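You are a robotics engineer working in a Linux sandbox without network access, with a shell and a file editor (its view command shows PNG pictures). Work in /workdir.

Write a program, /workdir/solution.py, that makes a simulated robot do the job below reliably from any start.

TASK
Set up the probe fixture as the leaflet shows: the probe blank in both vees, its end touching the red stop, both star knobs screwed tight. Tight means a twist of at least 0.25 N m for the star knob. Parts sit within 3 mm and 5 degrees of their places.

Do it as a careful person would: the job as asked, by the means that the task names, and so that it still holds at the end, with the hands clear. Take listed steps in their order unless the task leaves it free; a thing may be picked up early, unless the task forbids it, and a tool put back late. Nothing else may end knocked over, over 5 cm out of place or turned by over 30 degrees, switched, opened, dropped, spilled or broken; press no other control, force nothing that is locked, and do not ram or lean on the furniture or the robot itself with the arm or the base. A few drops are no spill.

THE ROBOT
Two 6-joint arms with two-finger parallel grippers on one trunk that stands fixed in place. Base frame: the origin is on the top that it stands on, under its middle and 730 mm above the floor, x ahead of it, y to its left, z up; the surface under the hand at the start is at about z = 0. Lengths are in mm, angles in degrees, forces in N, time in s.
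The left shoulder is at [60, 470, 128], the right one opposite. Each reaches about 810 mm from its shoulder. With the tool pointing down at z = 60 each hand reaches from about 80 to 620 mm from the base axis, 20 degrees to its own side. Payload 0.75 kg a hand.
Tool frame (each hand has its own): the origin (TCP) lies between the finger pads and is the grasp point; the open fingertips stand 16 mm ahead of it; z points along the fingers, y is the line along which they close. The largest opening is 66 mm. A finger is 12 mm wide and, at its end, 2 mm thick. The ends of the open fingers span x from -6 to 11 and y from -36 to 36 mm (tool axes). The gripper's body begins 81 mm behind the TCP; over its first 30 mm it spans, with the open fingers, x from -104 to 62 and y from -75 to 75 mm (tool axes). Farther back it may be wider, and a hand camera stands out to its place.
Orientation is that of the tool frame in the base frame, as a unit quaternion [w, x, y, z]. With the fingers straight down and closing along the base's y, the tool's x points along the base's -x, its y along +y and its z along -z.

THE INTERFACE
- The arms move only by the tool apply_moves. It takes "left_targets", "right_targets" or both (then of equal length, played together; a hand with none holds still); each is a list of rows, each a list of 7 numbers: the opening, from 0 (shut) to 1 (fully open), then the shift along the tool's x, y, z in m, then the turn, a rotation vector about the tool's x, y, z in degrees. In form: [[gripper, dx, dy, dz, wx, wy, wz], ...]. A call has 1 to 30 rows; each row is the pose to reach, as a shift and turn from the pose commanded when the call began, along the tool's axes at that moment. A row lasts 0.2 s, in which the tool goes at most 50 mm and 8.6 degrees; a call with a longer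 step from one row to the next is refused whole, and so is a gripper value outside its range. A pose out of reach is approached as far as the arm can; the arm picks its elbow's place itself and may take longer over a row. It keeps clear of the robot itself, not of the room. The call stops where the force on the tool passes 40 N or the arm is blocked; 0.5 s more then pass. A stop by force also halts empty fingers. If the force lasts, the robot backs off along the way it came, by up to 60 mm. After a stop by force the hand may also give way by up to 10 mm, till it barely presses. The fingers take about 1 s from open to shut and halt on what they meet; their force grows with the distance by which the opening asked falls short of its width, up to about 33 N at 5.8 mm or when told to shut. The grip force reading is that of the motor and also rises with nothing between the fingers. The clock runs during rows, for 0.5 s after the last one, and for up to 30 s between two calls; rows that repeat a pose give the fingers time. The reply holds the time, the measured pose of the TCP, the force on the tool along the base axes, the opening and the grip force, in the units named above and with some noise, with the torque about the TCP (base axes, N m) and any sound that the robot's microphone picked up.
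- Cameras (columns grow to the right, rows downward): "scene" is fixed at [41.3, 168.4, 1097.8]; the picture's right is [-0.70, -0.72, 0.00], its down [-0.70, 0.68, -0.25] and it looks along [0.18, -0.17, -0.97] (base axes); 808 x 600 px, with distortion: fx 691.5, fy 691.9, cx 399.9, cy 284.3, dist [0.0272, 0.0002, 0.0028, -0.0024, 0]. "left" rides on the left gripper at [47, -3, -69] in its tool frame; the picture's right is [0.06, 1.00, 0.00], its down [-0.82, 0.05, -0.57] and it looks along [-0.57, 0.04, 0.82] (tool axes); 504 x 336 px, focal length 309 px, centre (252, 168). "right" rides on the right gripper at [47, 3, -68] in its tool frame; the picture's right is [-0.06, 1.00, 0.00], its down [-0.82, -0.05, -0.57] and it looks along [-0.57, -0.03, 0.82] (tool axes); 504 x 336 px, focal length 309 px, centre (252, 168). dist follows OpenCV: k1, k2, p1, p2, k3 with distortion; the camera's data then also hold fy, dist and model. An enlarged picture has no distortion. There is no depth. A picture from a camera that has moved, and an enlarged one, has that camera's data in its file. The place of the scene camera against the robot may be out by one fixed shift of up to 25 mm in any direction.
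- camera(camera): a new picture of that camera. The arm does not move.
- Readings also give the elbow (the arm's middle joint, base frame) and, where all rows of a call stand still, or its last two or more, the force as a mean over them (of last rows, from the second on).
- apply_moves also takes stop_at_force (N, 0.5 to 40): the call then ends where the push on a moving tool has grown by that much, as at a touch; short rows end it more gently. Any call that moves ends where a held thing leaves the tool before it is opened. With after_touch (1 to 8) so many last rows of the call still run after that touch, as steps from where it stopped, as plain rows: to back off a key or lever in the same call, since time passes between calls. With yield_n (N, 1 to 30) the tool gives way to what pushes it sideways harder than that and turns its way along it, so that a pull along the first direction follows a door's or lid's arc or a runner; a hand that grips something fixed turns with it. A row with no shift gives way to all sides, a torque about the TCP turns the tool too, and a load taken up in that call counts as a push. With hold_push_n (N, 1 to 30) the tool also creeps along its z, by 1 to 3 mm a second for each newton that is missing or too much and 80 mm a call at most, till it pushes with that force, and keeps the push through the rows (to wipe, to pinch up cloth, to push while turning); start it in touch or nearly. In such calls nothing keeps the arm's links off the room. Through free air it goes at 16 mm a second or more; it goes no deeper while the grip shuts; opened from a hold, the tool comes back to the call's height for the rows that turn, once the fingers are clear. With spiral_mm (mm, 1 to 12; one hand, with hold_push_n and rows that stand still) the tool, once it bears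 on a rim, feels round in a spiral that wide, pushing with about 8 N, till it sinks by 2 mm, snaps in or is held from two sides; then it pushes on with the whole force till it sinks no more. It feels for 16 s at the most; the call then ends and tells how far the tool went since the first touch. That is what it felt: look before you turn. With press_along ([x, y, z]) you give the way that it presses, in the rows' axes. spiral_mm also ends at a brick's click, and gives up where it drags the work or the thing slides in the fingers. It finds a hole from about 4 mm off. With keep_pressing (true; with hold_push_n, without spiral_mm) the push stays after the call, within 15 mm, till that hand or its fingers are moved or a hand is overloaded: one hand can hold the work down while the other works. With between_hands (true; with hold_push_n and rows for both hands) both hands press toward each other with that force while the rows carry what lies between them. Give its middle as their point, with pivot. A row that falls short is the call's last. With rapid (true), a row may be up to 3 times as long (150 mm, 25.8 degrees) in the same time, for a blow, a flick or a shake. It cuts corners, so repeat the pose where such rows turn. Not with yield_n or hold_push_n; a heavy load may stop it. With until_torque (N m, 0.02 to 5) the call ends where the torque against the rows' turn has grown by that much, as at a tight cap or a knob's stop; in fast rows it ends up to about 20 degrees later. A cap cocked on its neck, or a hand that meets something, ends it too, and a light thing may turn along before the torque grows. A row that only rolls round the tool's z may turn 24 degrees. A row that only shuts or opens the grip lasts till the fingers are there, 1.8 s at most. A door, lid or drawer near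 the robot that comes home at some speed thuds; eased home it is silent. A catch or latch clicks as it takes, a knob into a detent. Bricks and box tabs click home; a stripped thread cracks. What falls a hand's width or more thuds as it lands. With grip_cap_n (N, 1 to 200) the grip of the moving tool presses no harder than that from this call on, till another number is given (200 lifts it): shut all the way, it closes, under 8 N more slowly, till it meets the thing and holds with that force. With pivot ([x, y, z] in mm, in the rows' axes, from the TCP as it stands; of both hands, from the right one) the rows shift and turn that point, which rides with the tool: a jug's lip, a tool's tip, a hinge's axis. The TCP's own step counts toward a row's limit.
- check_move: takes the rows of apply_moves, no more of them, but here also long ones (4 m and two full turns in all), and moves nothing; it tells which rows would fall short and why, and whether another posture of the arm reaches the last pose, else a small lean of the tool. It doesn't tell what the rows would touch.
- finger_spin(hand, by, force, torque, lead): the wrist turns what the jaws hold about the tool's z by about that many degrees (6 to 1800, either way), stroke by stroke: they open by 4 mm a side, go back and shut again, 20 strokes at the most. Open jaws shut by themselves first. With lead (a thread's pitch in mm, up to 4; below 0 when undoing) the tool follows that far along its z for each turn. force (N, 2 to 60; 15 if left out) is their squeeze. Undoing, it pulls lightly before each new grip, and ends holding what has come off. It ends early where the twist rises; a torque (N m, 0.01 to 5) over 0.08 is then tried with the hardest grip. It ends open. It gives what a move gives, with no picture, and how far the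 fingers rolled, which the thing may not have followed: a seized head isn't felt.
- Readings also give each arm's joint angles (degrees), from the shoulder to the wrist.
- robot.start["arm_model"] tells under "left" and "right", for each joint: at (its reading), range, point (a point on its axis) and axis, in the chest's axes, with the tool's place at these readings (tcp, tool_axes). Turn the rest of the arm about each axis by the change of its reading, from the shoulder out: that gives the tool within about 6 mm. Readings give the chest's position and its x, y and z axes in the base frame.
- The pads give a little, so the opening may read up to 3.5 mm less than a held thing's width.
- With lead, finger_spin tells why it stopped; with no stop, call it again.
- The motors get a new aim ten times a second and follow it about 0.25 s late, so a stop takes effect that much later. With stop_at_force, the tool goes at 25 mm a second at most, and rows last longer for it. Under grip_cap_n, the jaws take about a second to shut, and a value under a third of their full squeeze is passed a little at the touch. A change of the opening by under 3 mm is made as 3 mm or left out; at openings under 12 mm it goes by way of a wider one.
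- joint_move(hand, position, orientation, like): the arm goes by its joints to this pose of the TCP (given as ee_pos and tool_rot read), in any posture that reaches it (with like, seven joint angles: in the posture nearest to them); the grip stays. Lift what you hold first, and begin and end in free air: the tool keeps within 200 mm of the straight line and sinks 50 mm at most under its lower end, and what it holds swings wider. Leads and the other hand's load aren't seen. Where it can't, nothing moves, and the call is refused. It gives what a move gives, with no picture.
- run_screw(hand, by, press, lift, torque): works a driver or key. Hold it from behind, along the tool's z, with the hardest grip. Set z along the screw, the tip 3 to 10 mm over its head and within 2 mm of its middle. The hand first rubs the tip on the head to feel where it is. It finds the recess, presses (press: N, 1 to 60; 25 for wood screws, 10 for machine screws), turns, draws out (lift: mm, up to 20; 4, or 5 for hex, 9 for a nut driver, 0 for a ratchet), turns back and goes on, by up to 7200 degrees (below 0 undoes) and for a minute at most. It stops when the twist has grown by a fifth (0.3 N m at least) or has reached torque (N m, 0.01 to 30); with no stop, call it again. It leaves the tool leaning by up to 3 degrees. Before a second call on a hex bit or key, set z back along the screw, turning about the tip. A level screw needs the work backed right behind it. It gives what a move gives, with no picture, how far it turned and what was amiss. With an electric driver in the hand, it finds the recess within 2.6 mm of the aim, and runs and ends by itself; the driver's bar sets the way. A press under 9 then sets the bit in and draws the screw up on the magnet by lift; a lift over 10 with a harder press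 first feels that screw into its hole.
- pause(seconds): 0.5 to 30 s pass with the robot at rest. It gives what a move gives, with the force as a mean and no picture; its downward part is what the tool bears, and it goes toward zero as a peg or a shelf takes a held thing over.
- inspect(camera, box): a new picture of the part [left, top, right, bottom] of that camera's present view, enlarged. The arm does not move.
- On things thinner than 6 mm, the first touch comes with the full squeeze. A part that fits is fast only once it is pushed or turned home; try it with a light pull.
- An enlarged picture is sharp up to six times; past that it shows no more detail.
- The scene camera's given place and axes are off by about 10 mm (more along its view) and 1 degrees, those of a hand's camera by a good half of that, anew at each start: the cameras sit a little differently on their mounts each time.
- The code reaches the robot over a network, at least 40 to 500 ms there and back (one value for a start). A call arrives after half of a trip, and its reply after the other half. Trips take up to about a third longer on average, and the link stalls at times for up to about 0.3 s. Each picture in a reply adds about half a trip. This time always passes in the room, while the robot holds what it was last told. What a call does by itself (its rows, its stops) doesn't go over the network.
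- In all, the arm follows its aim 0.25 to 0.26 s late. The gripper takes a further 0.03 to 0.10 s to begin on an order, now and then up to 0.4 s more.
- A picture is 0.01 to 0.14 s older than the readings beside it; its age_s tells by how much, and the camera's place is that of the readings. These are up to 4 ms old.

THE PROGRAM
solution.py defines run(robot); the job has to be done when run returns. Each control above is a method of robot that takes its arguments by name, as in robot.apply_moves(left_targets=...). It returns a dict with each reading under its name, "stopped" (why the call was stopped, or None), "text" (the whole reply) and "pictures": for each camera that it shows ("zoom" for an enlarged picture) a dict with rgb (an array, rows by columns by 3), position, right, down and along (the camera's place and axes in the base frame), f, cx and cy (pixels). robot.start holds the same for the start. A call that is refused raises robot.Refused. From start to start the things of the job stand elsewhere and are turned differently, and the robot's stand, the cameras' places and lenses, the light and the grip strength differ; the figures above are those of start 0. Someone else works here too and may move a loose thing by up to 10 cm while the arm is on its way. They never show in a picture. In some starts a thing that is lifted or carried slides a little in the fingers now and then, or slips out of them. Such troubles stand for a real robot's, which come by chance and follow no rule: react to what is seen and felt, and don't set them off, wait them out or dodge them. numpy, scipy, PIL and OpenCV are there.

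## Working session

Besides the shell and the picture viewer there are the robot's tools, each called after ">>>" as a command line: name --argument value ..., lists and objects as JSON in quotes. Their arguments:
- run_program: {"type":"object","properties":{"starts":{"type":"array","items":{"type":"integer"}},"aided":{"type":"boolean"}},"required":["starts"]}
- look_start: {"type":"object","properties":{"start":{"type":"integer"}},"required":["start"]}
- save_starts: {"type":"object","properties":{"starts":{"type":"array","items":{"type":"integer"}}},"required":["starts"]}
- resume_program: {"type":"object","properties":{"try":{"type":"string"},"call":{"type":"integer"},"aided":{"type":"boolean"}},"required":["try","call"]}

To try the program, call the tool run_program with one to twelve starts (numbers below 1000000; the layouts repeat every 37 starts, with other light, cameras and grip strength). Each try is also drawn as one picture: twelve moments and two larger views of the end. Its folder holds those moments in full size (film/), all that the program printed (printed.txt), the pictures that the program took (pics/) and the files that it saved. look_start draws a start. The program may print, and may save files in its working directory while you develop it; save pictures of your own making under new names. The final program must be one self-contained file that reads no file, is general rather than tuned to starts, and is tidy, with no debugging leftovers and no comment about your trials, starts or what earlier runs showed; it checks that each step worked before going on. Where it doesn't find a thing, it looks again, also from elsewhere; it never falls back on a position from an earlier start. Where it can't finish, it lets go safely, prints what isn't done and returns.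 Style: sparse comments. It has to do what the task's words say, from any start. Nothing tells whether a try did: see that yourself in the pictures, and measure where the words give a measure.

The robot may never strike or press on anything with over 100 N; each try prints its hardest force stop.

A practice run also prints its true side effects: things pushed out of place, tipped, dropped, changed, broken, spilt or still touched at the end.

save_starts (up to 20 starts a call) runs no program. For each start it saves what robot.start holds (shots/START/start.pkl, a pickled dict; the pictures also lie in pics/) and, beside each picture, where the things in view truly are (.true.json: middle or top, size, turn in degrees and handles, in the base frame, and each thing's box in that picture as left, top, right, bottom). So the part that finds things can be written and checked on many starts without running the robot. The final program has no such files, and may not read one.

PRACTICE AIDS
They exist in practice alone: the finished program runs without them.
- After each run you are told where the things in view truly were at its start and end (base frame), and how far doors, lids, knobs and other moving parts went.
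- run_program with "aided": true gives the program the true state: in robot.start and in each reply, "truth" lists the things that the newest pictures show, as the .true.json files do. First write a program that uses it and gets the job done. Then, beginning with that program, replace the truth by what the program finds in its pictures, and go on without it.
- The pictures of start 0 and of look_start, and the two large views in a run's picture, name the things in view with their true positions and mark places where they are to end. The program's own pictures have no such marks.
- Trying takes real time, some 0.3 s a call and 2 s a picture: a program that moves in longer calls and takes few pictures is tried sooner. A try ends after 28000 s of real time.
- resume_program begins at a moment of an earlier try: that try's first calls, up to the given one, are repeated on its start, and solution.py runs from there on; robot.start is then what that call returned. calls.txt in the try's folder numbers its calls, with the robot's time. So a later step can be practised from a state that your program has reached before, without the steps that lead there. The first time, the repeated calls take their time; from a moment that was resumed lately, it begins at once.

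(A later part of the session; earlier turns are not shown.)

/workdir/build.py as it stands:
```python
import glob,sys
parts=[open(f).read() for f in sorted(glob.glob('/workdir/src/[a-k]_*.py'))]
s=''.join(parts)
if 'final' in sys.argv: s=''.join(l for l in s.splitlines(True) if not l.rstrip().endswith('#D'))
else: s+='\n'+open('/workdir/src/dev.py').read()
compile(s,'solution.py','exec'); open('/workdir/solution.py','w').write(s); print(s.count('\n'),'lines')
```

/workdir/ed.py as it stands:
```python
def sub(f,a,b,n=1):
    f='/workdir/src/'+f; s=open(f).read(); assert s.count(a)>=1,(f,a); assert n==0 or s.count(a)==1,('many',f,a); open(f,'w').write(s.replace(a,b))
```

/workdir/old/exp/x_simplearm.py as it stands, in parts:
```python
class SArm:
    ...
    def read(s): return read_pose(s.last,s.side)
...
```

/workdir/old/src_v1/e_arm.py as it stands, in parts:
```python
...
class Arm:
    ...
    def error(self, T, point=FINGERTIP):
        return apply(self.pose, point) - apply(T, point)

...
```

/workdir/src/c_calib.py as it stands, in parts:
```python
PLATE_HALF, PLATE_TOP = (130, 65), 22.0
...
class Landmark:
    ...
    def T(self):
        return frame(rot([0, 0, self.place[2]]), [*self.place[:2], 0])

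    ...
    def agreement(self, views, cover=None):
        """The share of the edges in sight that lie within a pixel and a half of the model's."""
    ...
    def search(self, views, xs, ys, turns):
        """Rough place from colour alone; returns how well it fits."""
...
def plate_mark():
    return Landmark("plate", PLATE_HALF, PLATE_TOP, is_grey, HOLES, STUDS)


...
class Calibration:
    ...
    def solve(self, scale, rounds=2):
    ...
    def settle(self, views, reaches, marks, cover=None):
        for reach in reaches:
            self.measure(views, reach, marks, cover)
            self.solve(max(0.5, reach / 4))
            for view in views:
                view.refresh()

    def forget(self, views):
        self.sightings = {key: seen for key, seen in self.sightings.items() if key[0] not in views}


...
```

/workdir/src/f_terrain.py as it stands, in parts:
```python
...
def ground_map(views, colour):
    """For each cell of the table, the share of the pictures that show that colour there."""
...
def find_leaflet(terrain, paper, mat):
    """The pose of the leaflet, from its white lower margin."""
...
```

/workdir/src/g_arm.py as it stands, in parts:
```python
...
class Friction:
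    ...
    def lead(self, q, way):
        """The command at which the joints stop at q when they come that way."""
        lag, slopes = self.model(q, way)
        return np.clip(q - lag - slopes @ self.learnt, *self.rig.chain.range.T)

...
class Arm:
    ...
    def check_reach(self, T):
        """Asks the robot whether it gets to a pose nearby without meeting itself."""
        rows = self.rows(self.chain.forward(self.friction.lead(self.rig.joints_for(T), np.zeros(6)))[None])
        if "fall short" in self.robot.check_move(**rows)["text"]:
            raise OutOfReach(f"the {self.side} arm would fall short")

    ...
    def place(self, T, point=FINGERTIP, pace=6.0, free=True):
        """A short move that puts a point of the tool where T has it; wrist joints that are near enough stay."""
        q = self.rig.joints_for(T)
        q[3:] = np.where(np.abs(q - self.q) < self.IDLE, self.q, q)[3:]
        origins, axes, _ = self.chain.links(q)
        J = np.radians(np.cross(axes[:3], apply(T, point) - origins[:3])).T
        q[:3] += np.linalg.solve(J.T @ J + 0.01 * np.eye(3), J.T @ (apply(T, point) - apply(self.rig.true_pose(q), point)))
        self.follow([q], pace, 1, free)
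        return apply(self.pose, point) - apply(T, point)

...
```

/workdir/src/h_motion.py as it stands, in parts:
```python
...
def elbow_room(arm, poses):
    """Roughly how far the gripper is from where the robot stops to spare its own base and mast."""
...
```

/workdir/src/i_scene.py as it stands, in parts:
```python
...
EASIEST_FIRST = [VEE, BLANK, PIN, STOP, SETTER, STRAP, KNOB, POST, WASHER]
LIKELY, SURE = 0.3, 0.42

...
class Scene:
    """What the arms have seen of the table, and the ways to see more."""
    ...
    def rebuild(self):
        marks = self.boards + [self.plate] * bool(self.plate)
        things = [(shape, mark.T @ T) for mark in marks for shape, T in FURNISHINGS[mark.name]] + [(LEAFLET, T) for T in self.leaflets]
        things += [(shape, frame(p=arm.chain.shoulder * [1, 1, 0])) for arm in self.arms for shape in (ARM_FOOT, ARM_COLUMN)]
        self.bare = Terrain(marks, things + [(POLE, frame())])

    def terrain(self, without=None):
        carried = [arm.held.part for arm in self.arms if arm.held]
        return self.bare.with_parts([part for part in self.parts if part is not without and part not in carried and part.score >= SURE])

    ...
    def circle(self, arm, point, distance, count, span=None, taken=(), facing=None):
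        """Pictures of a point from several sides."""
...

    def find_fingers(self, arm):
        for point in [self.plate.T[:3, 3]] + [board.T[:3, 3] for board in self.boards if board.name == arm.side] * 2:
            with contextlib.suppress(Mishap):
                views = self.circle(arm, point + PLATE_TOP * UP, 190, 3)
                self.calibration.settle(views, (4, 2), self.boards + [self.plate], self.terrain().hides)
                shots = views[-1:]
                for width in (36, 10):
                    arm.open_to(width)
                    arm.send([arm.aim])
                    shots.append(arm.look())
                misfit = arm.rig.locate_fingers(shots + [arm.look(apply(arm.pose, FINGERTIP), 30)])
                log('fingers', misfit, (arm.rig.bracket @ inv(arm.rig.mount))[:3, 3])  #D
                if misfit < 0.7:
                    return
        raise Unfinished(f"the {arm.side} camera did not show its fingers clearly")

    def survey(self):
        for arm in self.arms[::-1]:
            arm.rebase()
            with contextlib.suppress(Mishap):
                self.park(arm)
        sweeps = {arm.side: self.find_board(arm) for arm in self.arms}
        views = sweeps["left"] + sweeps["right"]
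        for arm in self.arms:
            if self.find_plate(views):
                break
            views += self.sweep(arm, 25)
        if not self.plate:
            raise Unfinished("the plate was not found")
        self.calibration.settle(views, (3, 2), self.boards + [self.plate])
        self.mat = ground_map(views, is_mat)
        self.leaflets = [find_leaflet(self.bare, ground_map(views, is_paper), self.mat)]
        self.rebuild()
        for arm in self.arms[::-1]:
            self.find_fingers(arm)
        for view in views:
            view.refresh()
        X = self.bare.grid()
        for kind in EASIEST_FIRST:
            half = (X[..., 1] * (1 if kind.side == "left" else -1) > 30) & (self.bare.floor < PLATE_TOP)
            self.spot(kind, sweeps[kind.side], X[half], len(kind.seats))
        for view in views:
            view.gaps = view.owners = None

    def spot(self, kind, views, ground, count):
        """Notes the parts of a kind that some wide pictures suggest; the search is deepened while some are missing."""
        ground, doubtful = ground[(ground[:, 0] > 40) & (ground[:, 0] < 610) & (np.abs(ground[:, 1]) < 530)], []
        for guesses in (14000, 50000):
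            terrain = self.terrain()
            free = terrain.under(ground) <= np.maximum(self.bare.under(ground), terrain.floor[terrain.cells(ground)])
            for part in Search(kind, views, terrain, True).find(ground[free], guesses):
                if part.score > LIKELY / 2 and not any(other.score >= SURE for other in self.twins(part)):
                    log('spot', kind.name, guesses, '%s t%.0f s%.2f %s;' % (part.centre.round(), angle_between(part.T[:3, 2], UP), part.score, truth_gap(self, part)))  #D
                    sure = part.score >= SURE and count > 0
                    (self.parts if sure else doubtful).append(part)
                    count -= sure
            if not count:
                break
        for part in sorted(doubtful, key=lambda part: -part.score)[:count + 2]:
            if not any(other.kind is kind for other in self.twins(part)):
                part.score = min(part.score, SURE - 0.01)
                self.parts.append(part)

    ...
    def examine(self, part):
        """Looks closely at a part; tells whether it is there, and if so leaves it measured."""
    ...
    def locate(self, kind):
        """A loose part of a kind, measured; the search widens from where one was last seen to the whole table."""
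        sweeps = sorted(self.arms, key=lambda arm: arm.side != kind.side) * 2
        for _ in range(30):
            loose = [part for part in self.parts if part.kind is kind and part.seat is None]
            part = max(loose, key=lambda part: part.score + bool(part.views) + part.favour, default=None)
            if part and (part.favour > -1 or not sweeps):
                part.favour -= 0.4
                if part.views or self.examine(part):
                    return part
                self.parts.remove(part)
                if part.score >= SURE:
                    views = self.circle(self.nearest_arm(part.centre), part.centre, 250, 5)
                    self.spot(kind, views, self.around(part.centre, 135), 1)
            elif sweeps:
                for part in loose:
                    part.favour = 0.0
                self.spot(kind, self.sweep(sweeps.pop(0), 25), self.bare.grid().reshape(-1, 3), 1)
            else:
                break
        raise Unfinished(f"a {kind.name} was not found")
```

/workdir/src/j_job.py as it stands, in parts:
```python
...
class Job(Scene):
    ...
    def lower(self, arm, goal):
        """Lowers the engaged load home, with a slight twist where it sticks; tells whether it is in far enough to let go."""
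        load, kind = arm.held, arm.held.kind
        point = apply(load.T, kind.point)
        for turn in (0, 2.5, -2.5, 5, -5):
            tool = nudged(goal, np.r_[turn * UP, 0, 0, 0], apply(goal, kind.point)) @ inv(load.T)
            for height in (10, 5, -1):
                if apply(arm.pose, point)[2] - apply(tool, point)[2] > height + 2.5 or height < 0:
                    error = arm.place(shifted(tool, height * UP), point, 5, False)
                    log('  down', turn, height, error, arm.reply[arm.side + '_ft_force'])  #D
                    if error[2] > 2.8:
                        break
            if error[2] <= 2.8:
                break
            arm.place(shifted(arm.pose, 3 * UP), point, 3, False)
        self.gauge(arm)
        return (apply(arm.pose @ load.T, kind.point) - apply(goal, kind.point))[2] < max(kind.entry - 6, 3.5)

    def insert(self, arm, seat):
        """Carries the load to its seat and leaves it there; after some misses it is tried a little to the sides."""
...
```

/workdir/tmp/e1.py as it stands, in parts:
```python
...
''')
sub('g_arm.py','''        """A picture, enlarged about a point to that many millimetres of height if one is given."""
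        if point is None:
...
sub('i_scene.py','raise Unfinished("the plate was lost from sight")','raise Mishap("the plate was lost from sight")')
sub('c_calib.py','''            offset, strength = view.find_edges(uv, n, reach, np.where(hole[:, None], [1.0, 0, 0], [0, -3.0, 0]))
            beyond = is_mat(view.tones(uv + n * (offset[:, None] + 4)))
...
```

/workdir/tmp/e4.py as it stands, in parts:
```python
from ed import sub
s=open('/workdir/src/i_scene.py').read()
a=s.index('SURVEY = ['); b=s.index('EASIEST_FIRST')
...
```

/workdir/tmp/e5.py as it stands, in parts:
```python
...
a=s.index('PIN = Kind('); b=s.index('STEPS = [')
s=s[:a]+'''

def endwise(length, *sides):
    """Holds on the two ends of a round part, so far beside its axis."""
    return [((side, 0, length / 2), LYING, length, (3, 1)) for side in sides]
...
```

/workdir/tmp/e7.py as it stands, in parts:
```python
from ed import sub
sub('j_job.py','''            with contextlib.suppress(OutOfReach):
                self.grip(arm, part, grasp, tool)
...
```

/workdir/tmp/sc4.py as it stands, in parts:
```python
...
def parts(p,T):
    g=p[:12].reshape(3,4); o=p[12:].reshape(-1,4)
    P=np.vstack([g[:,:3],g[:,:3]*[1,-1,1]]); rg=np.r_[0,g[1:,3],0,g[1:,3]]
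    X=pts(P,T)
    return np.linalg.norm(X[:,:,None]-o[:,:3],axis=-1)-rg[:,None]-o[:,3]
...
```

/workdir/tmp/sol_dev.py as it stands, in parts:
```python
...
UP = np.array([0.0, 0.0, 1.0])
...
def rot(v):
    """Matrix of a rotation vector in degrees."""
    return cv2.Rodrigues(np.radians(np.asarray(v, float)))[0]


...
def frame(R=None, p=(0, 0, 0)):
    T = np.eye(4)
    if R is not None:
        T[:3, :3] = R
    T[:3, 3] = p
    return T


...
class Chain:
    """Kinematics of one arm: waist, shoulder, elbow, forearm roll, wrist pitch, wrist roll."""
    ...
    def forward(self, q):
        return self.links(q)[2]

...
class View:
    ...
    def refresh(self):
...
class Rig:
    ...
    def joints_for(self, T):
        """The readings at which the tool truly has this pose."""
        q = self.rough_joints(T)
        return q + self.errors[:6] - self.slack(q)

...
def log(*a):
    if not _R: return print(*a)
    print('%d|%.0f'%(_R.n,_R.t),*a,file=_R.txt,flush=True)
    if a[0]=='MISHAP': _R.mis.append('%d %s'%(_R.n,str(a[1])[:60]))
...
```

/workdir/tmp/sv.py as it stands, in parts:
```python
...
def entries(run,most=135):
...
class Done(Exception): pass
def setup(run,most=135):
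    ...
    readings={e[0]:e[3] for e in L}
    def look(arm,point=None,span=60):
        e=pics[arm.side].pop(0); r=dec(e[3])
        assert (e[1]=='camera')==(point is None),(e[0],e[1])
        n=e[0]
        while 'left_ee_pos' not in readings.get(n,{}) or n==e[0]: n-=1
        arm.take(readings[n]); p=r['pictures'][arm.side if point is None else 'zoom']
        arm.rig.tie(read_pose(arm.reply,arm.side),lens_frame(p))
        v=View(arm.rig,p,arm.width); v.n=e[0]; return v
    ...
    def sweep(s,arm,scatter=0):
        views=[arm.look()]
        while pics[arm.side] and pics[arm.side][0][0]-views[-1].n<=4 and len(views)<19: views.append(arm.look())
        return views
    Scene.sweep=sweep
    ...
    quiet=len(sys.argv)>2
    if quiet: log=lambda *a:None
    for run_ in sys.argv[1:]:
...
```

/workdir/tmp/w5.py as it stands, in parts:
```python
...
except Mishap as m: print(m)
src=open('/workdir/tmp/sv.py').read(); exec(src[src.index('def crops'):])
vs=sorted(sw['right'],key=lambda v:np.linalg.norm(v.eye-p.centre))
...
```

```bash
cd /workdir && python - <<'EOF'
from ed import sub
sub('c_calib.py', '''    def forget(self, views):''', '''    def merge(self, twin, mark):
        """Takes what was seen of a twin for the mark itself."""
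        self.sightings = {(view, mark if other is twin else other): seen for (view, other), seen in self.sightings.items()}
        for scale in (30, 12, 5, 2):
            self.solve(scale)

    def forget(self, views):''')
sub('i_scene.py', '''    def find_fingers(self, arm):
        for point in [self.plate.T[:3, 3]] + [board.T[:3, 3] for board in self.boards if board.name == arm.side] * 2:
            with contextlib.suppress(Mishap):
                views = self.circle(arm, point + PLATE_TOP * UP, 190, 3)
                self.calibration.settle(views, (4, 2), self.boards + [self.plate], self.terrain().hides)
                shots = views[-1:]
                for width in (36, 10):
''', '''    def tie_to_plate(self, arm, views):
        """Makes an arm's pictures agree with the plate; where they are far off, by way of a twin of it that is free to move."""
        for distance in (190, 240):
            close = self.circle(arm, self.plate.T[:3, 3] + PLATE_TOP * UP, distance, 3)
            views = views + close
            self.calibration.settle(close, (4, 2), self.boards + [self.plate], self.bare.hides)
            log('tie', arm.side, self.plate.agreement(views), self.plate.agreement(close))  #D
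            if self.plate.agreement(views) < 0.7:
                twin, (x, y, turn) = plate_mark(), self.plate.place
                twin.search(views, (x - 60, x + 60), (y - 60, y + 60), turn + np.arange(-8, 9, 4))
                self.calibration.forget(views)
                self.calibration.settle(views, (20, 10, 6, 4), [twin] + [board for board in self.boards if board.name == arm.side])
                self.calibration.merge(twin, self.plate)
                self.calibration.settle(views, (3, 2), self.boards + [self.plate])
                log('twin', twin.place, self.plate.place, self.plate.agreement(views))  #D
            if self.plate.agreement(views) >= 0.7:
                return

    def find_fingers(self, arm):
        """Looks at the fingers in some openings, from where the hand is or else over its board."""
        (board,), shots = [board for board in self.boards if board.name == arm.side], []
        for _ in range(3):
            with contextlib.suppress(Mishap):
                shots = self.circle(arm, board.T[:3, 3], 210, 1, taken=shots) if shots else [arm.look()]
                for width in (36, 10):
''')
sub('i_scene.py', '''        self.calibration.settle(views, (3, 2), self.boards + [self.plate])
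        self.mat = ground_map(views, is_mat)
        self.leaflets = [find_leaflet(self.bare, ground_map(views, is_paper), self.mat)]
        self.rebuild()
        for arm in self.arms[::-1]:
            self.find_fingers(arm)
        for view in views:
            view.refresh()
''', '''        self.calibration.settle(views, (3, 2), self.boards + [self.plate])
        for arm in self.arms[::-1]:
            with contextlib.suppress(Mishap):
                self.tie_to_plate(arm, [view for view in views if view.rig is arm.rig])
            self.find_fingers(arm)
        for view in views:
            view.refresh()
        self.mat = ground_map(views, is_mat)
        self.leaflets = [find_leaflet(self.bare, ground_map(views, is_paper), self.mat)]
        self.rebuild()
''')
sub('j_job.py', '''                    if error[2] > 2.8:
                        break
            if error[2] <= 2.8:''', '''                    if np.hypot(*error[:2]) > 3.5:
                        return False
                    if error[2] > 2.8:
                        break
            if error[2] <= 2.8:''')
s=open('tmp/sv.py').read()
s=s.replace('''        views=[arm.look()]
        while pics[arm.side] and pics[arm.side][0][0]-views[-1].n<=4 and len(views)<19: views.append(arm.look())
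''','''        views=[]; end=ends.pop(0)
        while pics[arm.side][0][0]<=end: views.append(arm.look())
''').replace("    def look(arm,point","    ends=[int(l.split('|')[0]) for l in open(sorted(glob.glob(f'/workdir/runs/{run}*'),key=len)[0]+'/log.txt') if ' board [' in l]\n    Scene.find_fingers=lambda *a:None\n    def look(arm,point")
s=s.replace("if quiet: log=lambda *a:None","if quiet: log=lambda *a: a[0] in('tie','twin') and print('   ',*a)")
open('tmp/sv.py','w').write(s)
EOF
python build.py; export OMP_NUM_THREADS=1; python tmp/sv.py 020_start17
```

```text
2294 lines
board [381.12 374.78   1.09] 0.9634146341463414
board [ 357.46 -253.33    0.16] 0.8529411764705882
plate [289.33 107.88 372.23] 0.8970013037809648
tie right 0.293354943273906 0.24888888888888888
twin [260.74 107.19 372.95] [281.19 101.47 370.94] 0.9434571890145396
tie left 0.9618573797678275 0.9551569506726457
020_start17 [281.22 101.47 370.95] [array([ 1.2, -0.4]), array([-1.6, -0.4])] [(np.float64(0.96), 17), (np.float64(0.93), 7)]
```

```bash
cd /workdir && export OMP_NUM_THREADS=1; R=$(cd runs; ls -d 017_* 018_* | tr '\n' ' '); A=$(echo $R | cut -d' ' -f1-12); B=$(echo $R | cut -d' ' -f13-); (python tmp/sv.py $A > tmp/sv_a.txt 2>&1 &) ; timeout 560 python tmp/sv.py $B > tmp/sv_b.txt 2>&1; sleep 8; cat tmp/sv_a.txt tmp/sv_b.txt | sed 's/np.float64//g; s/array//g' | awk '/tie/{printf "%s %.2f %.2f | ", $2,$3,$4; next}{print}' | cut -c1-170
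```

```text
right 0.92 0.93 | left 0.96 0.96 | 017_start0 [247.6   58.43 396.57] [] [((0.96), 13), ((0.91), 8)]
right 0.93 0.89 | left 0.95 0.96 | 017_start1 [401.37  82.32 612.76] [] [((0.94), 13), ((0.96), 9)]
right 0.95 0.95 | left 0.94 0.93 | 017_start10 [274.42  82.01 493.24] [] [((0.94), 16), ((0.93), 10)]
right 0.94 0.93 | left 0.95 0.90 | 017_start14 [360.31  -8.99 432.4 ] [] [((0.96), 10), ((0.94), 14)]
right 0.95 0.95 | left 0.94 0.92 | 017_start22 [416.95 -19.98 468.68] [] [((0.94), 9), ((0.95), 10)]
right 0.95 0.94 | left 0.95 0.94 | 017_start28 [230.6  -20.9  648.71] [] [((0.95), 11), ((0.94), 14)]
right 0.90 0.90 | left 0.93 0.90 | 017_start30 [281.45 157.85 360.67] [] [((0.94), 15), ((0.85), 5)]
right 0.96 0.94 | left 0.95 0.95 | 017_start32 [251.   -27.66 483.57] [] [((0.94), 10), ((0.96), 13)]
right 0.98 0.97 | left 0.97 0.95 | 017_start34 [329.99  -5.45 536.83] [] [((0.97), 11), ((0.98), 10)]
right 0.85 0.87 | left 0.94 0.94 | 017_start36 [350.69  82.93 715.39] [] [((0.93), 16), ((0.81), 8)]
right 0.96 0.95 | left 0.96 0.96 | 017_start4 [234.11  57.63 494.97] [] [((0.96), 13), ((0.96), 11)]
right 0.93 0.93 | left 0.91 0.91 | 017_start9 [264.43 123.26 526.33] [] [((0.91), 14), ((0.92), 9)]
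right 0.95 0.94 | left 0.97 0.95 | 018_start11 [290.93 -20.91 676.71] [] [((0.97), 9), ((0.95), 15)]
right 0.95 0.92 | left 0.93 0.92 | 018_start16 [395.62 -26.84 455.14] [] [((0.93), 10), ((0.96), 11)]
right 0.93 0.93 | left 0.96 0.97 | 018_start2 [331.58  71.1  603.79] [] [((0.95), 17), ((0.89), 10)]
right 0.95 0.95 | left 0.93 0.92 | 018_start22 [416.92 -20.01 468.69] [] [((0.93), 10), ((0.95), 10)]
right 0.96 0.93 | left 0.97 0.95 | 018_start3 [276.02  -2.88 699.29] [] [((0.97), 13), ((0.96), 10)]
right 0.87 0.86 | left 0.94 0.92 | 018_start30 [281.58 157.78 360.69] [] [((0.94), 17), ((0.85), 5)]
right 0.95 0.92 | left 0.96 0.95 | 018_start31 [278.65 -34.64 508.71] [] [((0.96), 8), ((0.96), 17)]
right 0.96 0.94 | left 0.95 0.95 | 018_start32 [251.1  -27.5  483.57] [] [((0.95), 10), ((0.97), 14)]
right 0.91 0.92 | left 0.96 0.95 | 018_start5 [310.83 132.88 358.37] [] [((0.95), 16), ((0.88), 8)]
right 0.96 0.95 | left 0.95 0.96 | 018_start6 [287.76  56.24 630.51] [] [((0.95), 17), ((0.96), 12)]
right 0.95 0.95 | left 0.98 0.97 | 018_start7 [273.31  82.37 372.5 ] [] [((0.97), 16), ((0.94), 8)]
right 0.90 0.90 | left 0.91 0.92 | 018_start8 [313.54 121.16 704.88] [] [((0.9), 17), ((0.91), 6)]
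```

```bash
cd /workdir && awk -F'|' '$1>=180 && $1<=345' runs/020_start32/log.txt | grep "plan\|MISHAP\|SHORT\|set down\|seated\|examine" | cut -c1-220; echo; grep -B8 -A6 "cannot be put" runs/020_start20/log.txt | cut -c1-200; echo;  grep -B6 -A22 "no way" runs/020_start19/log.txt | grep "plan\|MISHAP\|SHORT\|set down\|seated\|examine" | cut -c1-200; echo; grep -B12 -A8 "did not close" runs/020_start15/log.txt | cut -c1-200
```

```text
203|349   seated dowel pin [ 0.16 -0.06 -0.05] tilt 0.1 [0.83 0.63 0.58 0.41 0.37 0.83]
207|357 examine dowel pin [ 88.34 364.55  13.61] moved [-0.24 -0.33 -1.27] tilt 0 score 0.78 T2
207|357 plan dowel pin left cost 11.1 tilts 40 40  [230.06  18.57   8.  ]
214|374 SHORT ["left hand out of reach, approached as far as the arm can: row 3 (row 3: the arm would meet the robot's body; short by 3.0 mm and 1.0 degrees)"] [-73.9    1.09 139.62  -4.33  80.55   0.59] [0.1, -1.0, 1.7]
215|375 MISHAP the left arm fell short
220|388 examine dowel pin [ 88.96 364.31  14.05] moved [ 0.14 -0.32  0.24] tilt 0 score 0.78 T1
220|388 plan dowel pin left cost 12.6 tilts 40 40  [230.06  18.57   8.  ]
222|398 plan dowel pin left cost 15.8 tilts 30 30 relay [131. 171.   0.]
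230|412 SHORT ["left hand out of reach, approached as far as the arm can: row 3 (row 3: the arm would meet the robot's body; short by 4.0 mm and 0.0 degrees)"] [-73.24  -5.3  146.76  -4.4   69.56   1.7 ] [-0.7, -0.7, 0.9
231|413 MISHAP the left arm fell short
236|422 examine first dowel pin [198.58 252.46  12.97] tilt 90 score 0.14
238|426 examine dowel pin [198.61 255.36  12.97] moved [ 0.29 12.03  0.12] tilt 90 score 0.14 T54
242|436 examine first dowel pin [198.68 274.07  12.85] tilt 90 score 0.16
244|443 examine dowel pin [191.85 279.61  17.1 ] moved [-6.72 -7.98  4.14] tilt 90 score 0.18 T70
249|464 examine dowel pin [ 88.82 364.29  13.98] moved [-0.24  0.01 -0.46] tilt 0 score 0.71 T1
249|464 plan dowel pin left cost 18.4 tilts 40 40  [230.06  18.57   8.  ]
257|480 SHORT ["left hand out of reach, approached as far as the arm can: row 2 (row 2: the arm would meet the robot's body; short by 5.0 mm and 0.0 degrees)"] [-57.76  -0.23 141.67 -12.51  79.45  -5.99] [0.2, -0.3, 0.2]
258|481 MISHAP the left arm fell short
298|560 examine dowel pin [ 88.67 364.4   13.76] moved [-0.37  0.08 -0.95] tilt 0 score 0.76 T1
298|560 plan dowel pin left cost 21.6 tilts 40 40  [230.06  18.57   8.  ]
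299|571 SHORT ["left hand out of reach, approached as far as the arm can: row 18 (row 18: the arm would meet the robot's body; short by 4.0 mm and 0.0 degrees)"] [-94.27  -7.21 134.44   3.83  92.46  12.16] [0.4, -0.3, 2.
300|572 plan dowel pin left cost 23.4 tilts 30 30 relay [131. 171.   0.]
310|599 SHORT ["left hand out of reach, approached as far as the arm can: row 3 (row 3: the arm would meet the robot's body; short by 4.0 mm and 0.0 degrees)"] [-74.28  -7.21 146.01  -4.05  72.68   3.4 ] [0.2, -0.3, -4.2
311|599 MISHAP the left arm fell short
319|609   set down 1.6974150106801815 [-0.1, -0.4, 1.9]
320|611   set down [-0.21 -0.32  1.3 ] [-0.3, 0.4, 1.4]
327|622 examine dowel pin [130.57 171.    14.54] moved [-0.23  0.32 -1.37] tilt 0 score 0.74 T1
327|622 plan dowel pin left cost 0.1 tilts 0 0  [230.06  18.57   8.  ]

277|555   in [-0.26  0.79  2.67] [-5.6, -7.7, 4.9]
277|555   missed
281|560   gauge 7 [0.68 0.74 0.74] [-0.68 -0.04 -0.38] [ 0.13 -1.93  0.18] w 6.6
282|560   plate agreement 0.82
284|565   over [-0.65 -0.51 -0.66]
285|567   in [-0.08  1.12  3.73] [-7.2, -6.5, 3.7]
286|568   in [-0.51  1.67  3.42] [-0.2, -1.4, 9.9]
286|568   missed
287|570 MISHAP the dowel pin cannot be put down as it is held
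289|572   gauge 0 [0.77 0.77 0.77] [-0.15 -0.02 -0.43] [ 0.07 -0.81  0.11] w 6.6
292|579   gauge 0 [0.69 0.69 0.69] [-0.05 -0.01 -0.35] [ 0.05 -0.4   0.06] w 6.6
295|585   set down 0.41656374213703273 [0.7, 0.7, 1.3]
302|599 examine first dowel pin [480.54   1.71   5.11] tilt 90 score 0.55
305|609 examine dowel pin [480.52   1.67   4.21] moved [-0.33  0.16 -1.15] tilt 90 score 0.61 T1
305|609 plan dowel pin right cost 6.3 tilts 40 50  [347.58  44.16   8.  ]

307|577   seated vee block [-0.37  0.29  0.67] tilt 0.3 [0.7  0.69 0.59 0.15 0.14 0.7 ]
312|591 examine first height setter [ 539.83 -227.15   10.97] tilt 90 score 0.69
315|600 examine height setter [ 539.36 -227.03   11.58] moved [-0.1   0.07 -0.39] tilt 90 score 0.59 T1
315|600 MISHAP no way was found to bring the height setter to its place
320|618 examine first height setter [ 539.45 -227.44   11.81] tilt 90 score 0.50
322|625 examine height setter [ 539.59 -226.8    11.22] moved [ 0.24  0.22 -0.36] tilt 91 score 0.61 T1
322|625 plan height setter right cost 17.7 tilts 34 30 relay [298.2 -49.   12. ]
339|661   set down -0.8586128153206012 [0.3, -2.5, 0.6]
345|671 examine first height setter [282.25 -54.89  11.84] tilt 90 score 0.59
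347|678 examine height setter [281.98 -54.71  12.06] moved [ 0.7  -5.38 -0.08] tilt 90 score 0.63 T0
347|678 plan height setter left cost 4.4 tilts 45 45  [319.47 148.41  10.  ]

253|416   in [ 0.16 -0.53 -1.19] [0.3, -0.4, 1.8]
254|417   down 0 5 [ 0.26 -0.42  1.62] [-0.5, -0.6, 1.5]
255|418   down 0 -1 [ 0.44 -0.18  1.64] [0.2, 0.3, 7.3]
256|418   gauge 0 [0.64 0.64 0.65] [-0.01  0.03 -0.05] [ 0.01  0.17 -0.  ] w 6.8
261|427   seated dowel pin [0.37 0.06 0.76] tilt 0.2 [0.72 0.71 0.45 0.29 0.29 0.72]
266|442 examine first dowel pin [194.77 529.73   6.84] tilt 90 score 0.49
268|446 examine dowel pin [194.62 529.81   6.45] moved [-0.37  0.74  2.62] tilt 90 score 0.48 T72
268|446 plan dowel pin left cost 17.1 tilts 33 30 relay [411.   126.     3.95]
272|467   near 40 [-0.05  0.17 -0.14] share 0.42
275|470   near 14 [-0.06  0.21 -0.02] share 0.44
277|473   at grasp [-0.01 -0.17  0.42] opening 22
278|474   shut w 12.4 off 0.0 [ 0.01 -0.    0.22]
278|474 MISHAP the fingers did not close on the dowel pin as they should
284|484 examine first dowel pin [279.75 227.57   3.4 ] tilt 90 score 0.61
286|488 examine dowel pin [279.97 227.72   3.65] moved [-1.15  0.25 -0.18] tilt 90 score 0.68 T1
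286|488 plan dowel pin left cost 9.2 tilts 45 45  [201.62  -9.5    8.  ]
289|497   near 40 [ 0.04  0.   -0.02] share 0.64
292|500   near 14 [0.05 0.07 0.12] share 0.64
294|503   at grasp [ 0.85 -1.58  1.89] opening 22
295|504   at grasp [ 0.18 -0.94 -0.32]
296|506   shut w 6.8 off 0.9 [ 0.08  0.   -0.02]
```

```bash
cd /workdir && awk -F'|' '($1>=207 && $1<=232) || ($1>=249 && $1<=258) || ($1>=298 && $1<=320)' runs/020_start32/log.txt | cut -c1-250; grep "spot dowel" runs/020_start15/log.txt | cut -c1-100; python - <<'EOF'
import re,glob,numpy as np,collections
S=collections.defaultdict(list)
for f in sorted(glob.glob('runs/018_start*/log.txt')+glob.glob('runs/020_start*/log.txt')):
    for l in open(f):
        m=re.search(r'examine (?!first)(\w+ ?\w*) \[.*tilt (\d+) score (\S+) T(\d+)',l)
        if m: S[m.group(1),int(m.group(4))<18].append(float(m.group(3)))
for k in sorted(S):
    v=np.sort(S[k]); print(k,len(v),v[:9] if k[1] else v[::-1][:9],'med',np.median(v))
EOF
```

```text
207|357 examine dowel pin [ 88.34 364.55  13.61] moved [-0.24 -0.33 -1.27] tilt 0 score 0.78 T2
207|357 plan dowel pin left cost 11.1 tilts 40 40  [230.06  18.57   8.  ]
210|369   near 40 [0.26 0.08 0.12] share 0.38
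213|373   near 14 [0.22 0.01 0.09] share 0.57
214|374 SHORT ["left hand out of reach, approached as far as the arm can: row 3 (row 3: the arm would meet the robot's body; short by 3.0 mm and 1.0 degrees)"] [-73.9    1.09 139.62  -4.33  80.55   0.59] [0.1, -1.0, 1.7]
215|375 MISHAP the left arm fell short
220|388 examine dowel pin [ 88.96 364.31  14.05] moved [ 0.14 -0.32  0.24] tilt 0 score 0.78 T1
220|388 plan dowel pin left cost 12.6 tilts 40 40  [230.06  18.57   8.  ]
222|398 plan dowel pin left cost 15.8 tilts 30 30 relay [131. 171.   0.]
225|406   near 40 [ 0.04 -0.02  0.46] share 0.66
228|409   near 14 [ 0.06 -0.01 -0.08] share 0.73
230|412 SHORT ["left hand out of reach, approached as far as the arm can: row 3 (row 3: the arm would meet the robot's body; short by 4.0 mm and 0.0 degrees)"] [-73.24  -5.3  146.76  -4.4   69.56   1.7 ] [-0.7, -0.7, 0.9]
231|413 MISHAP the left arm fell short
249|464 examine dowel pin [ 88.82 364.29  13.98] moved [-0.24  0.01 -0.46] tilt 0 score 0.71 T1
249|464 plan dowel pin left cost 18.4 tilts 40 40  [230.06  18.57   8.  ]
252|474   near 40 [0.18 0.02 0.77] share 0.70
255|477   near 14 [ 0.04  0.01 -0.04] share 0.74
257|480 SHORT ["left hand out of reach, approached as far as the arm can: row 2 (row 2: the arm would meet the robot's body; short by 5.0 mm and 0.0 degrees)"] [-57.76  -0.23 141.67 -12.51  79.45  -5.99] [0.2, -0.3, 0.2]
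258|481 MISHAP the left arm fell short
298|560 examine dowel pin [ 88.67 364.4   13.76] moved [-0.37  0.08 -0.95] tilt 0 score 0.76 T1
298|560 plan dowel pin left cost 21.6 tilts 40 40  [230.06  18.57   8.  ]
299|571 SHORT ["left hand out of reach, approached as far as the arm can: row 18 (row 18: the arm would meet the robot's body; short by 4.0 mm and 0.0 degrees)"] [-94.27  -7.21 134.44   3.83  92.46  12.16] [0.4, -0.3, 2.1]
300|572 plan dowel pin left cost 23.4 tilts 30 30 relay [131. 171.   0.]
303|590   near 40 [0.16 0.03 0.12] share 0.62
306|594   near 14 [ 0.1  -0.01  0.1 ] share 0.64
308|597   at grasp [ 0.6  -1.49  1.08] opening 22
309|598   shut w 6.6 off -0.3 [ 0.   -0.    0.14]
310|599 SHORT ["left hand out of reach, approached as far as the arm can: row 3 (row 3: the arm would meet the robot's body; short by 4.0 mm and 0.0 degrees)"] [-74.28  -7.21 146.01  -4.05  72.68   3.4 ] [0.2, -0.3, -4.2]
311|599 REBASE refused
311|599 MISHAP the left arm fell short
313|601   gauge 0 [0.65 0.65 0.74] [-0.02 -0.08 -0.15] [-0.    0.35 -0.  ] w 6.6
316|604   gauge 0 [0.75 0.75 0.75] [-0.12  0.04 -0.37] [-0.04 -0.52 -0.02] w 6.6
319|609   set down 1.6974150106801815 [-0.1, -0.4, 1.9]
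320|611   set down [-0.21 -0.32  1.3 ] [-0.3, 0.4, 1.4]
108|169 spot dowel pin 14000 [277. 289.  24.] t0 s0.64 T1;
108|169 spot dowel pin 14000 [203. 459.  24.] t0 s0.61 T2;
108|169 spot dowel pin 14000 [274. 489.  24.] t0 s0.58 T2;
108|169 spot dowel pin 14000 [195. 529.   4.] t90 s0.46 T72;
108|169 spot dowel pin 14000 [281. 227.   4.] t90 s0.45 T1;
108|169 spot dowel pin 14000 [321. 457.  32.] t90 s0.31 T56;
108|169 spot dowel pin 14000 [195. 527.  13.] t69 s0.25 T68;
('dowel pin', False) 15 [0.48 0.32 0.31 0.3  0.28 0.27 0.26 0.26 0.25] med 0.26
('dowel pin', True) 121 [0.51 0.52 0.54 0.54 0.54 0.56 0.57 0.57 0.58] med 0.73
('end stop', True) 28 [0.6  0.66 0.66 0.68 0.7  0.71 0.71 0.71 0.73] med 0.745
('heel post', True) 54 [0.   0.62 0.63 0.65 0.65 0.65 0.67 0.67 0.67] med 0.73
('height setter', True) 29 [0.59 0.6  0.61 0.63 0.63 0.64 0.69 0.73 0.76] med 0.78
('probe blank', True) 25 [0.41 0.46 0.48 0.51 0.51 0.52 0.52 0.54 0.55] med 0.59
('star knob', False) 28 [0.88 0.86 0.86 0.85 0.85 0.84 0.83 0.83 0.83] med 0.8
('star knob', True) 15 [0.74 0.74 0.74 0.76 0.77 0.78 0.78 0.82 0.82] med 0.82
('strap clamp', True) 52 [0.63 0.64 0.66 0.69 0.69 0.69 0.7  0.7  0.7 ] med 0.79
('vee block', False) 6 [0.21 0.15 0.15 0.12 0.1  0.04] med 0.135
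('vee block', True) 67 [0.14 0.2  0.51 0.54 0.55 0.55 0.56 0.57 0.58] med 0.74
('washer', False) 41 [0.51 0.5  0.49 0.49 0.48 0.48 0.47 0.47 0.46] med 0.38
('washer', True) 50 [0.28 0.3  0.6  0.63 0.64 0.65 0.66 0.67 0.68] med 0.745
```

```bash
cd /workdir && python - <<'EOF'
from ed import sub
sub('i_scene.py', '''            part = max(loose, key=lambda part: part.score + bool(part.views) + part.favour, default=None)
            if part and (part.favour > -1 or not sweeps):
                part.favour -= 0.4
                if part.views or self.examine(part):
                    return part
                self.parts.remove(part)
''', '''            part = max(loose, key=lambda part: part.score + part.favour + (bool(part.views) and part.score > PLAIN), default=None)
            if part and part.views:
                return part
            if part and (part.favour > -1 or not sweeps):
                part.favour -= 0.4
                if self.examine(part):
                    continue
                self.parts.remove(part)
''')
sub('i_scene.py', 'LIKELY, SURE = 0.3, 0.42', 'FAINT, SURE, PLAIN = 0.15, 0.42, 0.55')
sub('i_scene.py', 'part.score > LIKELY / 2', 'part.score > FAINT')
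EOF
grep -n LIKELY src/*.py; cat runs/019_start32/printed.txt | cut -c1-200 | head -60; sed -n '/^def run/,$p' runs/019_start32/solution.py | head -50
```

```text
137
def run(robot):
    robot = Rec(robot)  #D
    job = Job(robot)
    left = [f"{kind.name} {k + 1} of {len(kind.seats)}" for kind in STEPS for k in range(len(kind.seats))]
    try:
        job.survey()
        for kind in STEPS:
            if kind in (STRAP, KNOB):
                job.persist(4, job.butt, *job.seated(BLANK))
            for seat in kind.seats:
                part = job.persist(16, job.install, kind, seat)
                if kind is KNOB:
                    job.persist(6, job.tighten, part)
                left.pop(0)
        print("The probe fixture is set up.")
    except (Unfinished, Mishap, robot.Refused) as reason:
        print(f"Stopped: {reason}. Not done: {', '.join(left)}.")
    for arm in job.arms:
        with contextlib.suppress(Mishap, robot.Refused):
            job.recover(arm)
            job.park(arm)
    finish()  #D

import pickle as _pk, sys as _sys
np.set_printoptions(suppress=True,linewidth=250,precision=2)
_R=None
class Rec:
    def __init__(s, robot):
        global _R; _R=s
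        s.r=robot; s.start=robot.start; s.Refused=robot.Refused; s.n=0; s.t=0; s.truth={}; s.mis=[]
        s.f=open('log.pkl','wb'); s.txt=open('log.txt','w'); s.put('start',{},robot.start)
    def put(s,name,kw,r):
        s.t=r.get('time_s',s.t)
        for t in r.get('truth',[]): s.truth[t['name'],tuple(t['centre'])]=(s.n,t)
        d={k:v for k,v in r.items() if k not in('pictures','truth')}
        d['true']=[(t['name'],t['centre'],t.get('tilt'),t.get('yaw')) for t in r.get('truth',[])] if r.get('pictures') else []
        d['pictures']={c:{a:(cv2.imencode('.png',b)[1] if a=='rgb' else b) for a,b in p.items()} for c,p in r.get('pictures',{}).items()}
        _pk.dump((s.n,name,kw,d),s.f); s.f.flush()
        if r.get('sound') or 'sound' in r.get('text',''): log('SOUND',[l for l in r['text'].split('\n') if 'sound' in l])
    def __getattr__(s,name):
        def call(**kw):
            s.n+=1
            r=getattr(s.r,name)(**kw); s.put(name,kw,r); return r
        return call
def note(name,**kw):
    if _R: _pk.dump((_R.n,'note:'+name,kw,{}),_R.f)
def log(*a):
    if not _R: return print(*a)
    print('%d|%.0f'%(_R.n,_R.t),*a,file=_R.txt,flush=True)
    if a[0]=='MISHAP': _R.mis.append('%d %s'%(_R.n,str(a[1])[:60]))
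```

```bash
cd /workdir && python build.py && cat > tmp/sc9.py <<'EOF'
import sys,glob,re; sys.path.insert(0,'/workdir'); sys.path.insert(0,'/workdir/tmp')
from sv import *
import scipy; print(scipy.__version__)
for run_ in ['020_start32','018_start32','019_start32','018_start16','017_start28']:
    L=entries(run_,460); ch={s:Chain(L[0][3]['arm_model'][s],np.array(L[0][3]['chest position'])) for s in('left','right')}
    class A: pass
    aim={}; rooms=[]
    for n,name,kw,r in L:
        for s in ch:
            a=A(); a.chain=ch[s]
            if name=='joint_move' and kw['hand']==s:
                w,x,y,z=kw['orientation']; aim[s]=frame(Rotation.from_quat([x,y,z,w]).as_matrix(),kw['position'])
            if name in('apply_moves','check_move') and s+'_targets' in kw and s in aim:
                P=np.array([aim[s]@frame(rot(t[4:]),np.array(t[1:4])*1000) for t in kw[s+'_targets']])
                room=elbow_room(a,P); m=re.search(r"row (\d+): the arm would meet the robot's body; short by (\S+)",r['text'])
                if m: print(run_,n,name,s,'short',m.group(2),'room %.1f'%room[int(m.group(1))-1], 'min before %.1f'%min(room[:int(m.group(1))-1],default=99))
                elif room.min()<6 and 'short' not in r['text']: rooms.append(round(float(room.min()),1))
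                if name=='apply_moves': aim[s]=P[-1]
    print(run_,'passed with',sorted(rooms)[:30])
EOF
python tmp/sc9.py | cut -c1-250 | head -90
```

```text
2296 lines
1.16.1
020_start32 214 apply_moves left short 3.0 room -6.3 min before -4.0
020_start32 222 check_move left short 15.0 room -9.8 min before 99.0
020_start32 230 apply_moves left short 4.0 room -12.4 min before -10.7
020_start32 257 apply_moves left short 5.0 room -18.7 min before -16.3
020_start32 299 apply_moves left short 4.0 room -5.6 min before 13.4
020_start32 310 apply_moves left short 4.0 room -3.8 min before -3.4
020_start32 passed with [-16.0, -14.0, -11.9, -10.6, -10.6, -10.4, -9.8, -9.2, -8.4, -8.0, -6.7, -5.3, -5.0, -4.5, -3.2, -2.6, -2.4, -1.0, -0.7, 1.3, 1.5, 4.1, 4.3, 4.4]
018_start32 210 apply_moves left short 22.0 room -6.3 min before -6.3
018_start32 220 apply_moves left short 2.0 room -3.5 min before -1.0
018_start32 243 apply_moves left short 9.0 room -0.5 min before 0.8
018_start32 288 apply_moves left short 2.0 room -3.1 min before -0.7
018_start32 307 apply_moves left short 5.0 room 3.3 min before 2.8
018_start32 314 apply_moves left short 23.0 room -6.8 min before -6.7
018_start32 358 apply_moves left short 10.0 room -1.8 min before -0.7
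018_start32 377 apply_moves left short 22.0 room -5.8 min before -5.7
018_start32 384 apply_moves left short 10.0 room -2.4 min before -0.8
018_start32 424 apply_moves left short 20.0 room -6.9 min before -6.9
018_start32 447 apply_moves left short 9.0 room -0.7 min before 1.0
018_start32 457 apply_moves left short 8.0 room -6.7 min before -4.3
018_start32 passed with [-1.6, -1.5, -1.3, 0.5, 1.6, 2.5, 2.6, 3.6, 4.2, 5.3]Traceback (most recent call last):
  File "/workdir/tmp/sc9.py", line 5, in <module>
    L=entries(run_,460); ch={s:Chain(L[0][3]['arm_model'][s],np.array(L[0][3]['chest position'])) for s in('left','right')}
  File "/workdir/tmp/sv.py", line 7, in entries
    with open(d+'/log.pkl','rb') as f:
         ~~~~^^^^^^^^^^^^^^^^^^^
FileNotFoundError: [Errno 2] No such file or directory: '/workdir/runs/019_start32/log.pkl'
```

```bash
cd /workdir && python - <<'EOF'
from ed import sub
sub('g_arm.py', '''        rows = self.rows(self.chain.forward(self.friction.lead(self.rig.joints_for(T), np.zeros(6)))[None])
''', '''        q = self.rig.joints_for(T)
        rows = self.rows(self.chain.forward(self.friction.lead(q, np.sign(q - self.q)))[None])
''')
EOF
awk -F'|' '$1>=250 && $1<=288' runs/020_start20/log.txt | grep -v "plate agr" | cut -c1-140; echo; grep "plan\|missed\|seated" runs/020_start8/log.txt | cut -c1-110 | head -60
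```

```text
252|518   gauge 0 [0.71 0.71 0.71] [-0.1  -0.06  0.02] [0.06 0.08 0.07] w 6.6
255|523   over [ 0.21 -0.07 -0.5 ]
256|524   in [-0.59 -0.25  3.51] [1.5, -2.9, 4.4]
257|526   in [-0.37  1.17  3.6 ] [-7.0, -8.0, 4.8]
257|526   missed
261|531   gauge 7 [0.57 0.65 0.65] [-1.12 -0.31 -0.67] [ 0.3  -3.1   0.37] w 6.6
264|536   over [-0.78 -0.25  0.04]
265|538   in [-0.46  0.25  3.02] [0.8, -1.8, 3.1]
266|539   in [-0.23  0.48  2.9 ] [-1.6, -4.1, 4.6]
266|539   missed
270|544   gauge 0 [0.67 0.67 0.7 ] [-0.16 -0.2   0.06] [ 0.24 -0.24  0.32] w 6.6
273|548   over [-1.36 -0.22 -2.15]
275|552   over [-0.12 -0.6  -0.31]
276|553   in [-0.2   0.36  2.71] [-2.6, -3.9, 4.7]
277|555   in [-0.26  0.79  2.67] [-5.6, -7.7, 4.9]
277|555   missed
281|560   gauge 7 [0.68 0.74 0.74] [-0.68 -0.04 -0.38] [ 0.13 -1.93  0.18] w 6.6
284|565   over [-0.65 -0.51 -0.66]
285|567   in [-0.08  1.12  3.73] [-7.2, -6.5, 3.7]
286|568   in [-0.51  1.67  3.42] [-0.2, -1.4, 9.9]
286|568   missed
287|570 MISHAP the dowel pin cannot be put down as it is held

114|225 plan dowel pin left cost 0.2 tilts 10 10  [254.44  93.65   8.  ]
140|264   seated dowel pin [-0.08  0.01  1.4 ] tilt 0.1 [0.72 0.7  0.52 0.38 0.31 0.7 ]
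146|276 plan dowel pin left cost 0.0 tilts 0 0  [263.31 126.47   8.  ]
174|321   seated dowel pin [ 0.2  -0.11  1.04] tilt 0.1 [0.71 0.71 0.46 0.3  0.28 0.71]
178|331 plan dowel pin left cost 0.9 tilts 20 20  [351.02  67.6    8.  ]
204|368   seated dowel pin [-0.02  0.15 -0.08] tilt 0.0 [0.72 0.55 0.49 0.5  0.4  0.72]
210|382 plan dowel pin left cost 0.0 tilts 0 0  [359.86 100.43   8.  ]
236|423   seated dowel pin [-0.25  0.1   0.52] tilt 0.2 [0.67 0.66 0.53 0.36 0.26 0.67]
240|430 plan vee block left cost 0.0 tilts 0 0  [258.88 110.05  22.  ]
269|471   seated vee block [-0.01  0.35  0.84] tilt 0.2 [0.76 0.76 0.74 0.4  0.13 0.76]
275|485 plan vee block left cost 1.4 tilts 17 30  [355.42  84.02  22.  ]
302|531   seated vee block [-0.28  0.19  1.13] tilt 0.3 [0.55 0.5  0.2  0.55 0.07 0.5 ]
307|544 plan height setter right cost 1.9 tilts 30 30  [220.1  177.47  10.  ]
326|572   missed
335|582   missed
348|599   missed
359|613   missed
368|624   missed
395|660   seated height setter [0.12 0.14 0.08] tilt 0.6 [0.82 0.8  0.62 0.49 0.37 0.82]
399|669 plan end stop right cost 1.2 tilts 20 20  [413.71  68.37  10.  ]
418|694   missed
434|714   seated end stop [0.18 0.06 0.47] tilt 0.5 [0.8  0.77 0.41 0.33 0.3  0.8 ]
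438|721 plan heel post right cost 3.3 tilts 30 30  [277.94 180.57  10.  ]
464|760   seated heel post [-0.08 -0.38 -0.07] tilt 0.2 [0.76 0.7  0.48 0.38 0.3  0.76]
468|768 plan heel post right cost 3.7 tilts 40 40  [374.48 154.53  10.  ]
500|820   seated heel post [ 0.24  0.41 -0.59] tilt 0.2 [0.81 0.79 0.52 0.47 0.38 0.81]
511|844 plan probe blank left cost 0.1 tilts 0 0  [204.18 124.82  43.3 ]
540|888   seated probe blank [-0.15  0.18 -0.03] tilt 0.1 [0.54 0.51 0.54]
549|907 plan strap clamp left cost 2.5 tilts 30 30  [268.76 146.75  45.3 ]
581|957   seated strap clamp [0.31 0.11 0.55] tilt 0.6 [0.75 0.74 0.28 0.22 0.28 0.75]
586|970 plan strap clamp right cost 2.6 tilts 30 30  [365.29 120.7   45.3 ]
605|998   missed
627|1027   seated strap clamp [ 0.9   0.2  -0.14] tilt 2.0 [0.81 0.8  0.72 0.69 0.43 0.81]
631|1035 plan washer right cost 3.5 tilts 30 30  [269.78 150.63  56.3 ]
650|1065 plan washer right cost 3.2 tilts 14 30  [269.78 150.63  56.3 ]
677|1108   seated washer [-0.32  0.2  -0.77] tilt 0.2 [0.85 0.79 0.55 0.5  0.4  0.85]
681|1117 plan washer right cost 3.5 tilts 30 30  [366.34 124.58  56.3 ]
719|1171   seated washer [ 0.18 -0.14  0.05] tilt 0.5 [0.7  0.58 0.58 0.48 0.37 0.7 ]
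727|1188 plan star knob right cost 2.0 tilts 30 30  [269.79 150.63  68.  ]
755|1227   seated star knob [ 0.09  0.2  -0.21] tilt 0.8 [0.91 0.9  0.9  0.49 0.82 0.91]
811|1359   seated star knob [-0.09  0.01  0.39] tilt 0.2 [0.85 0.81 0.8  0.85 0.5  0.85]
816|1369 plan star knob right cost 2.3 tilts 30 30  [366.33 124.59  68.  ]
839|1405   missed
852|1423   missed
865|1440   missed
878|1457   missed
897|1482   seated star knob [ 0.09  0.27 -0.09] tilt 0.6 [0.91 0.91 0.9  0.9  0.48 0.91]
953|1616   seated star knob [-0.46  0.14  0.33] tilt 0.4 [0.87 0.8  0.85 0.78 0.75 0.87]
```

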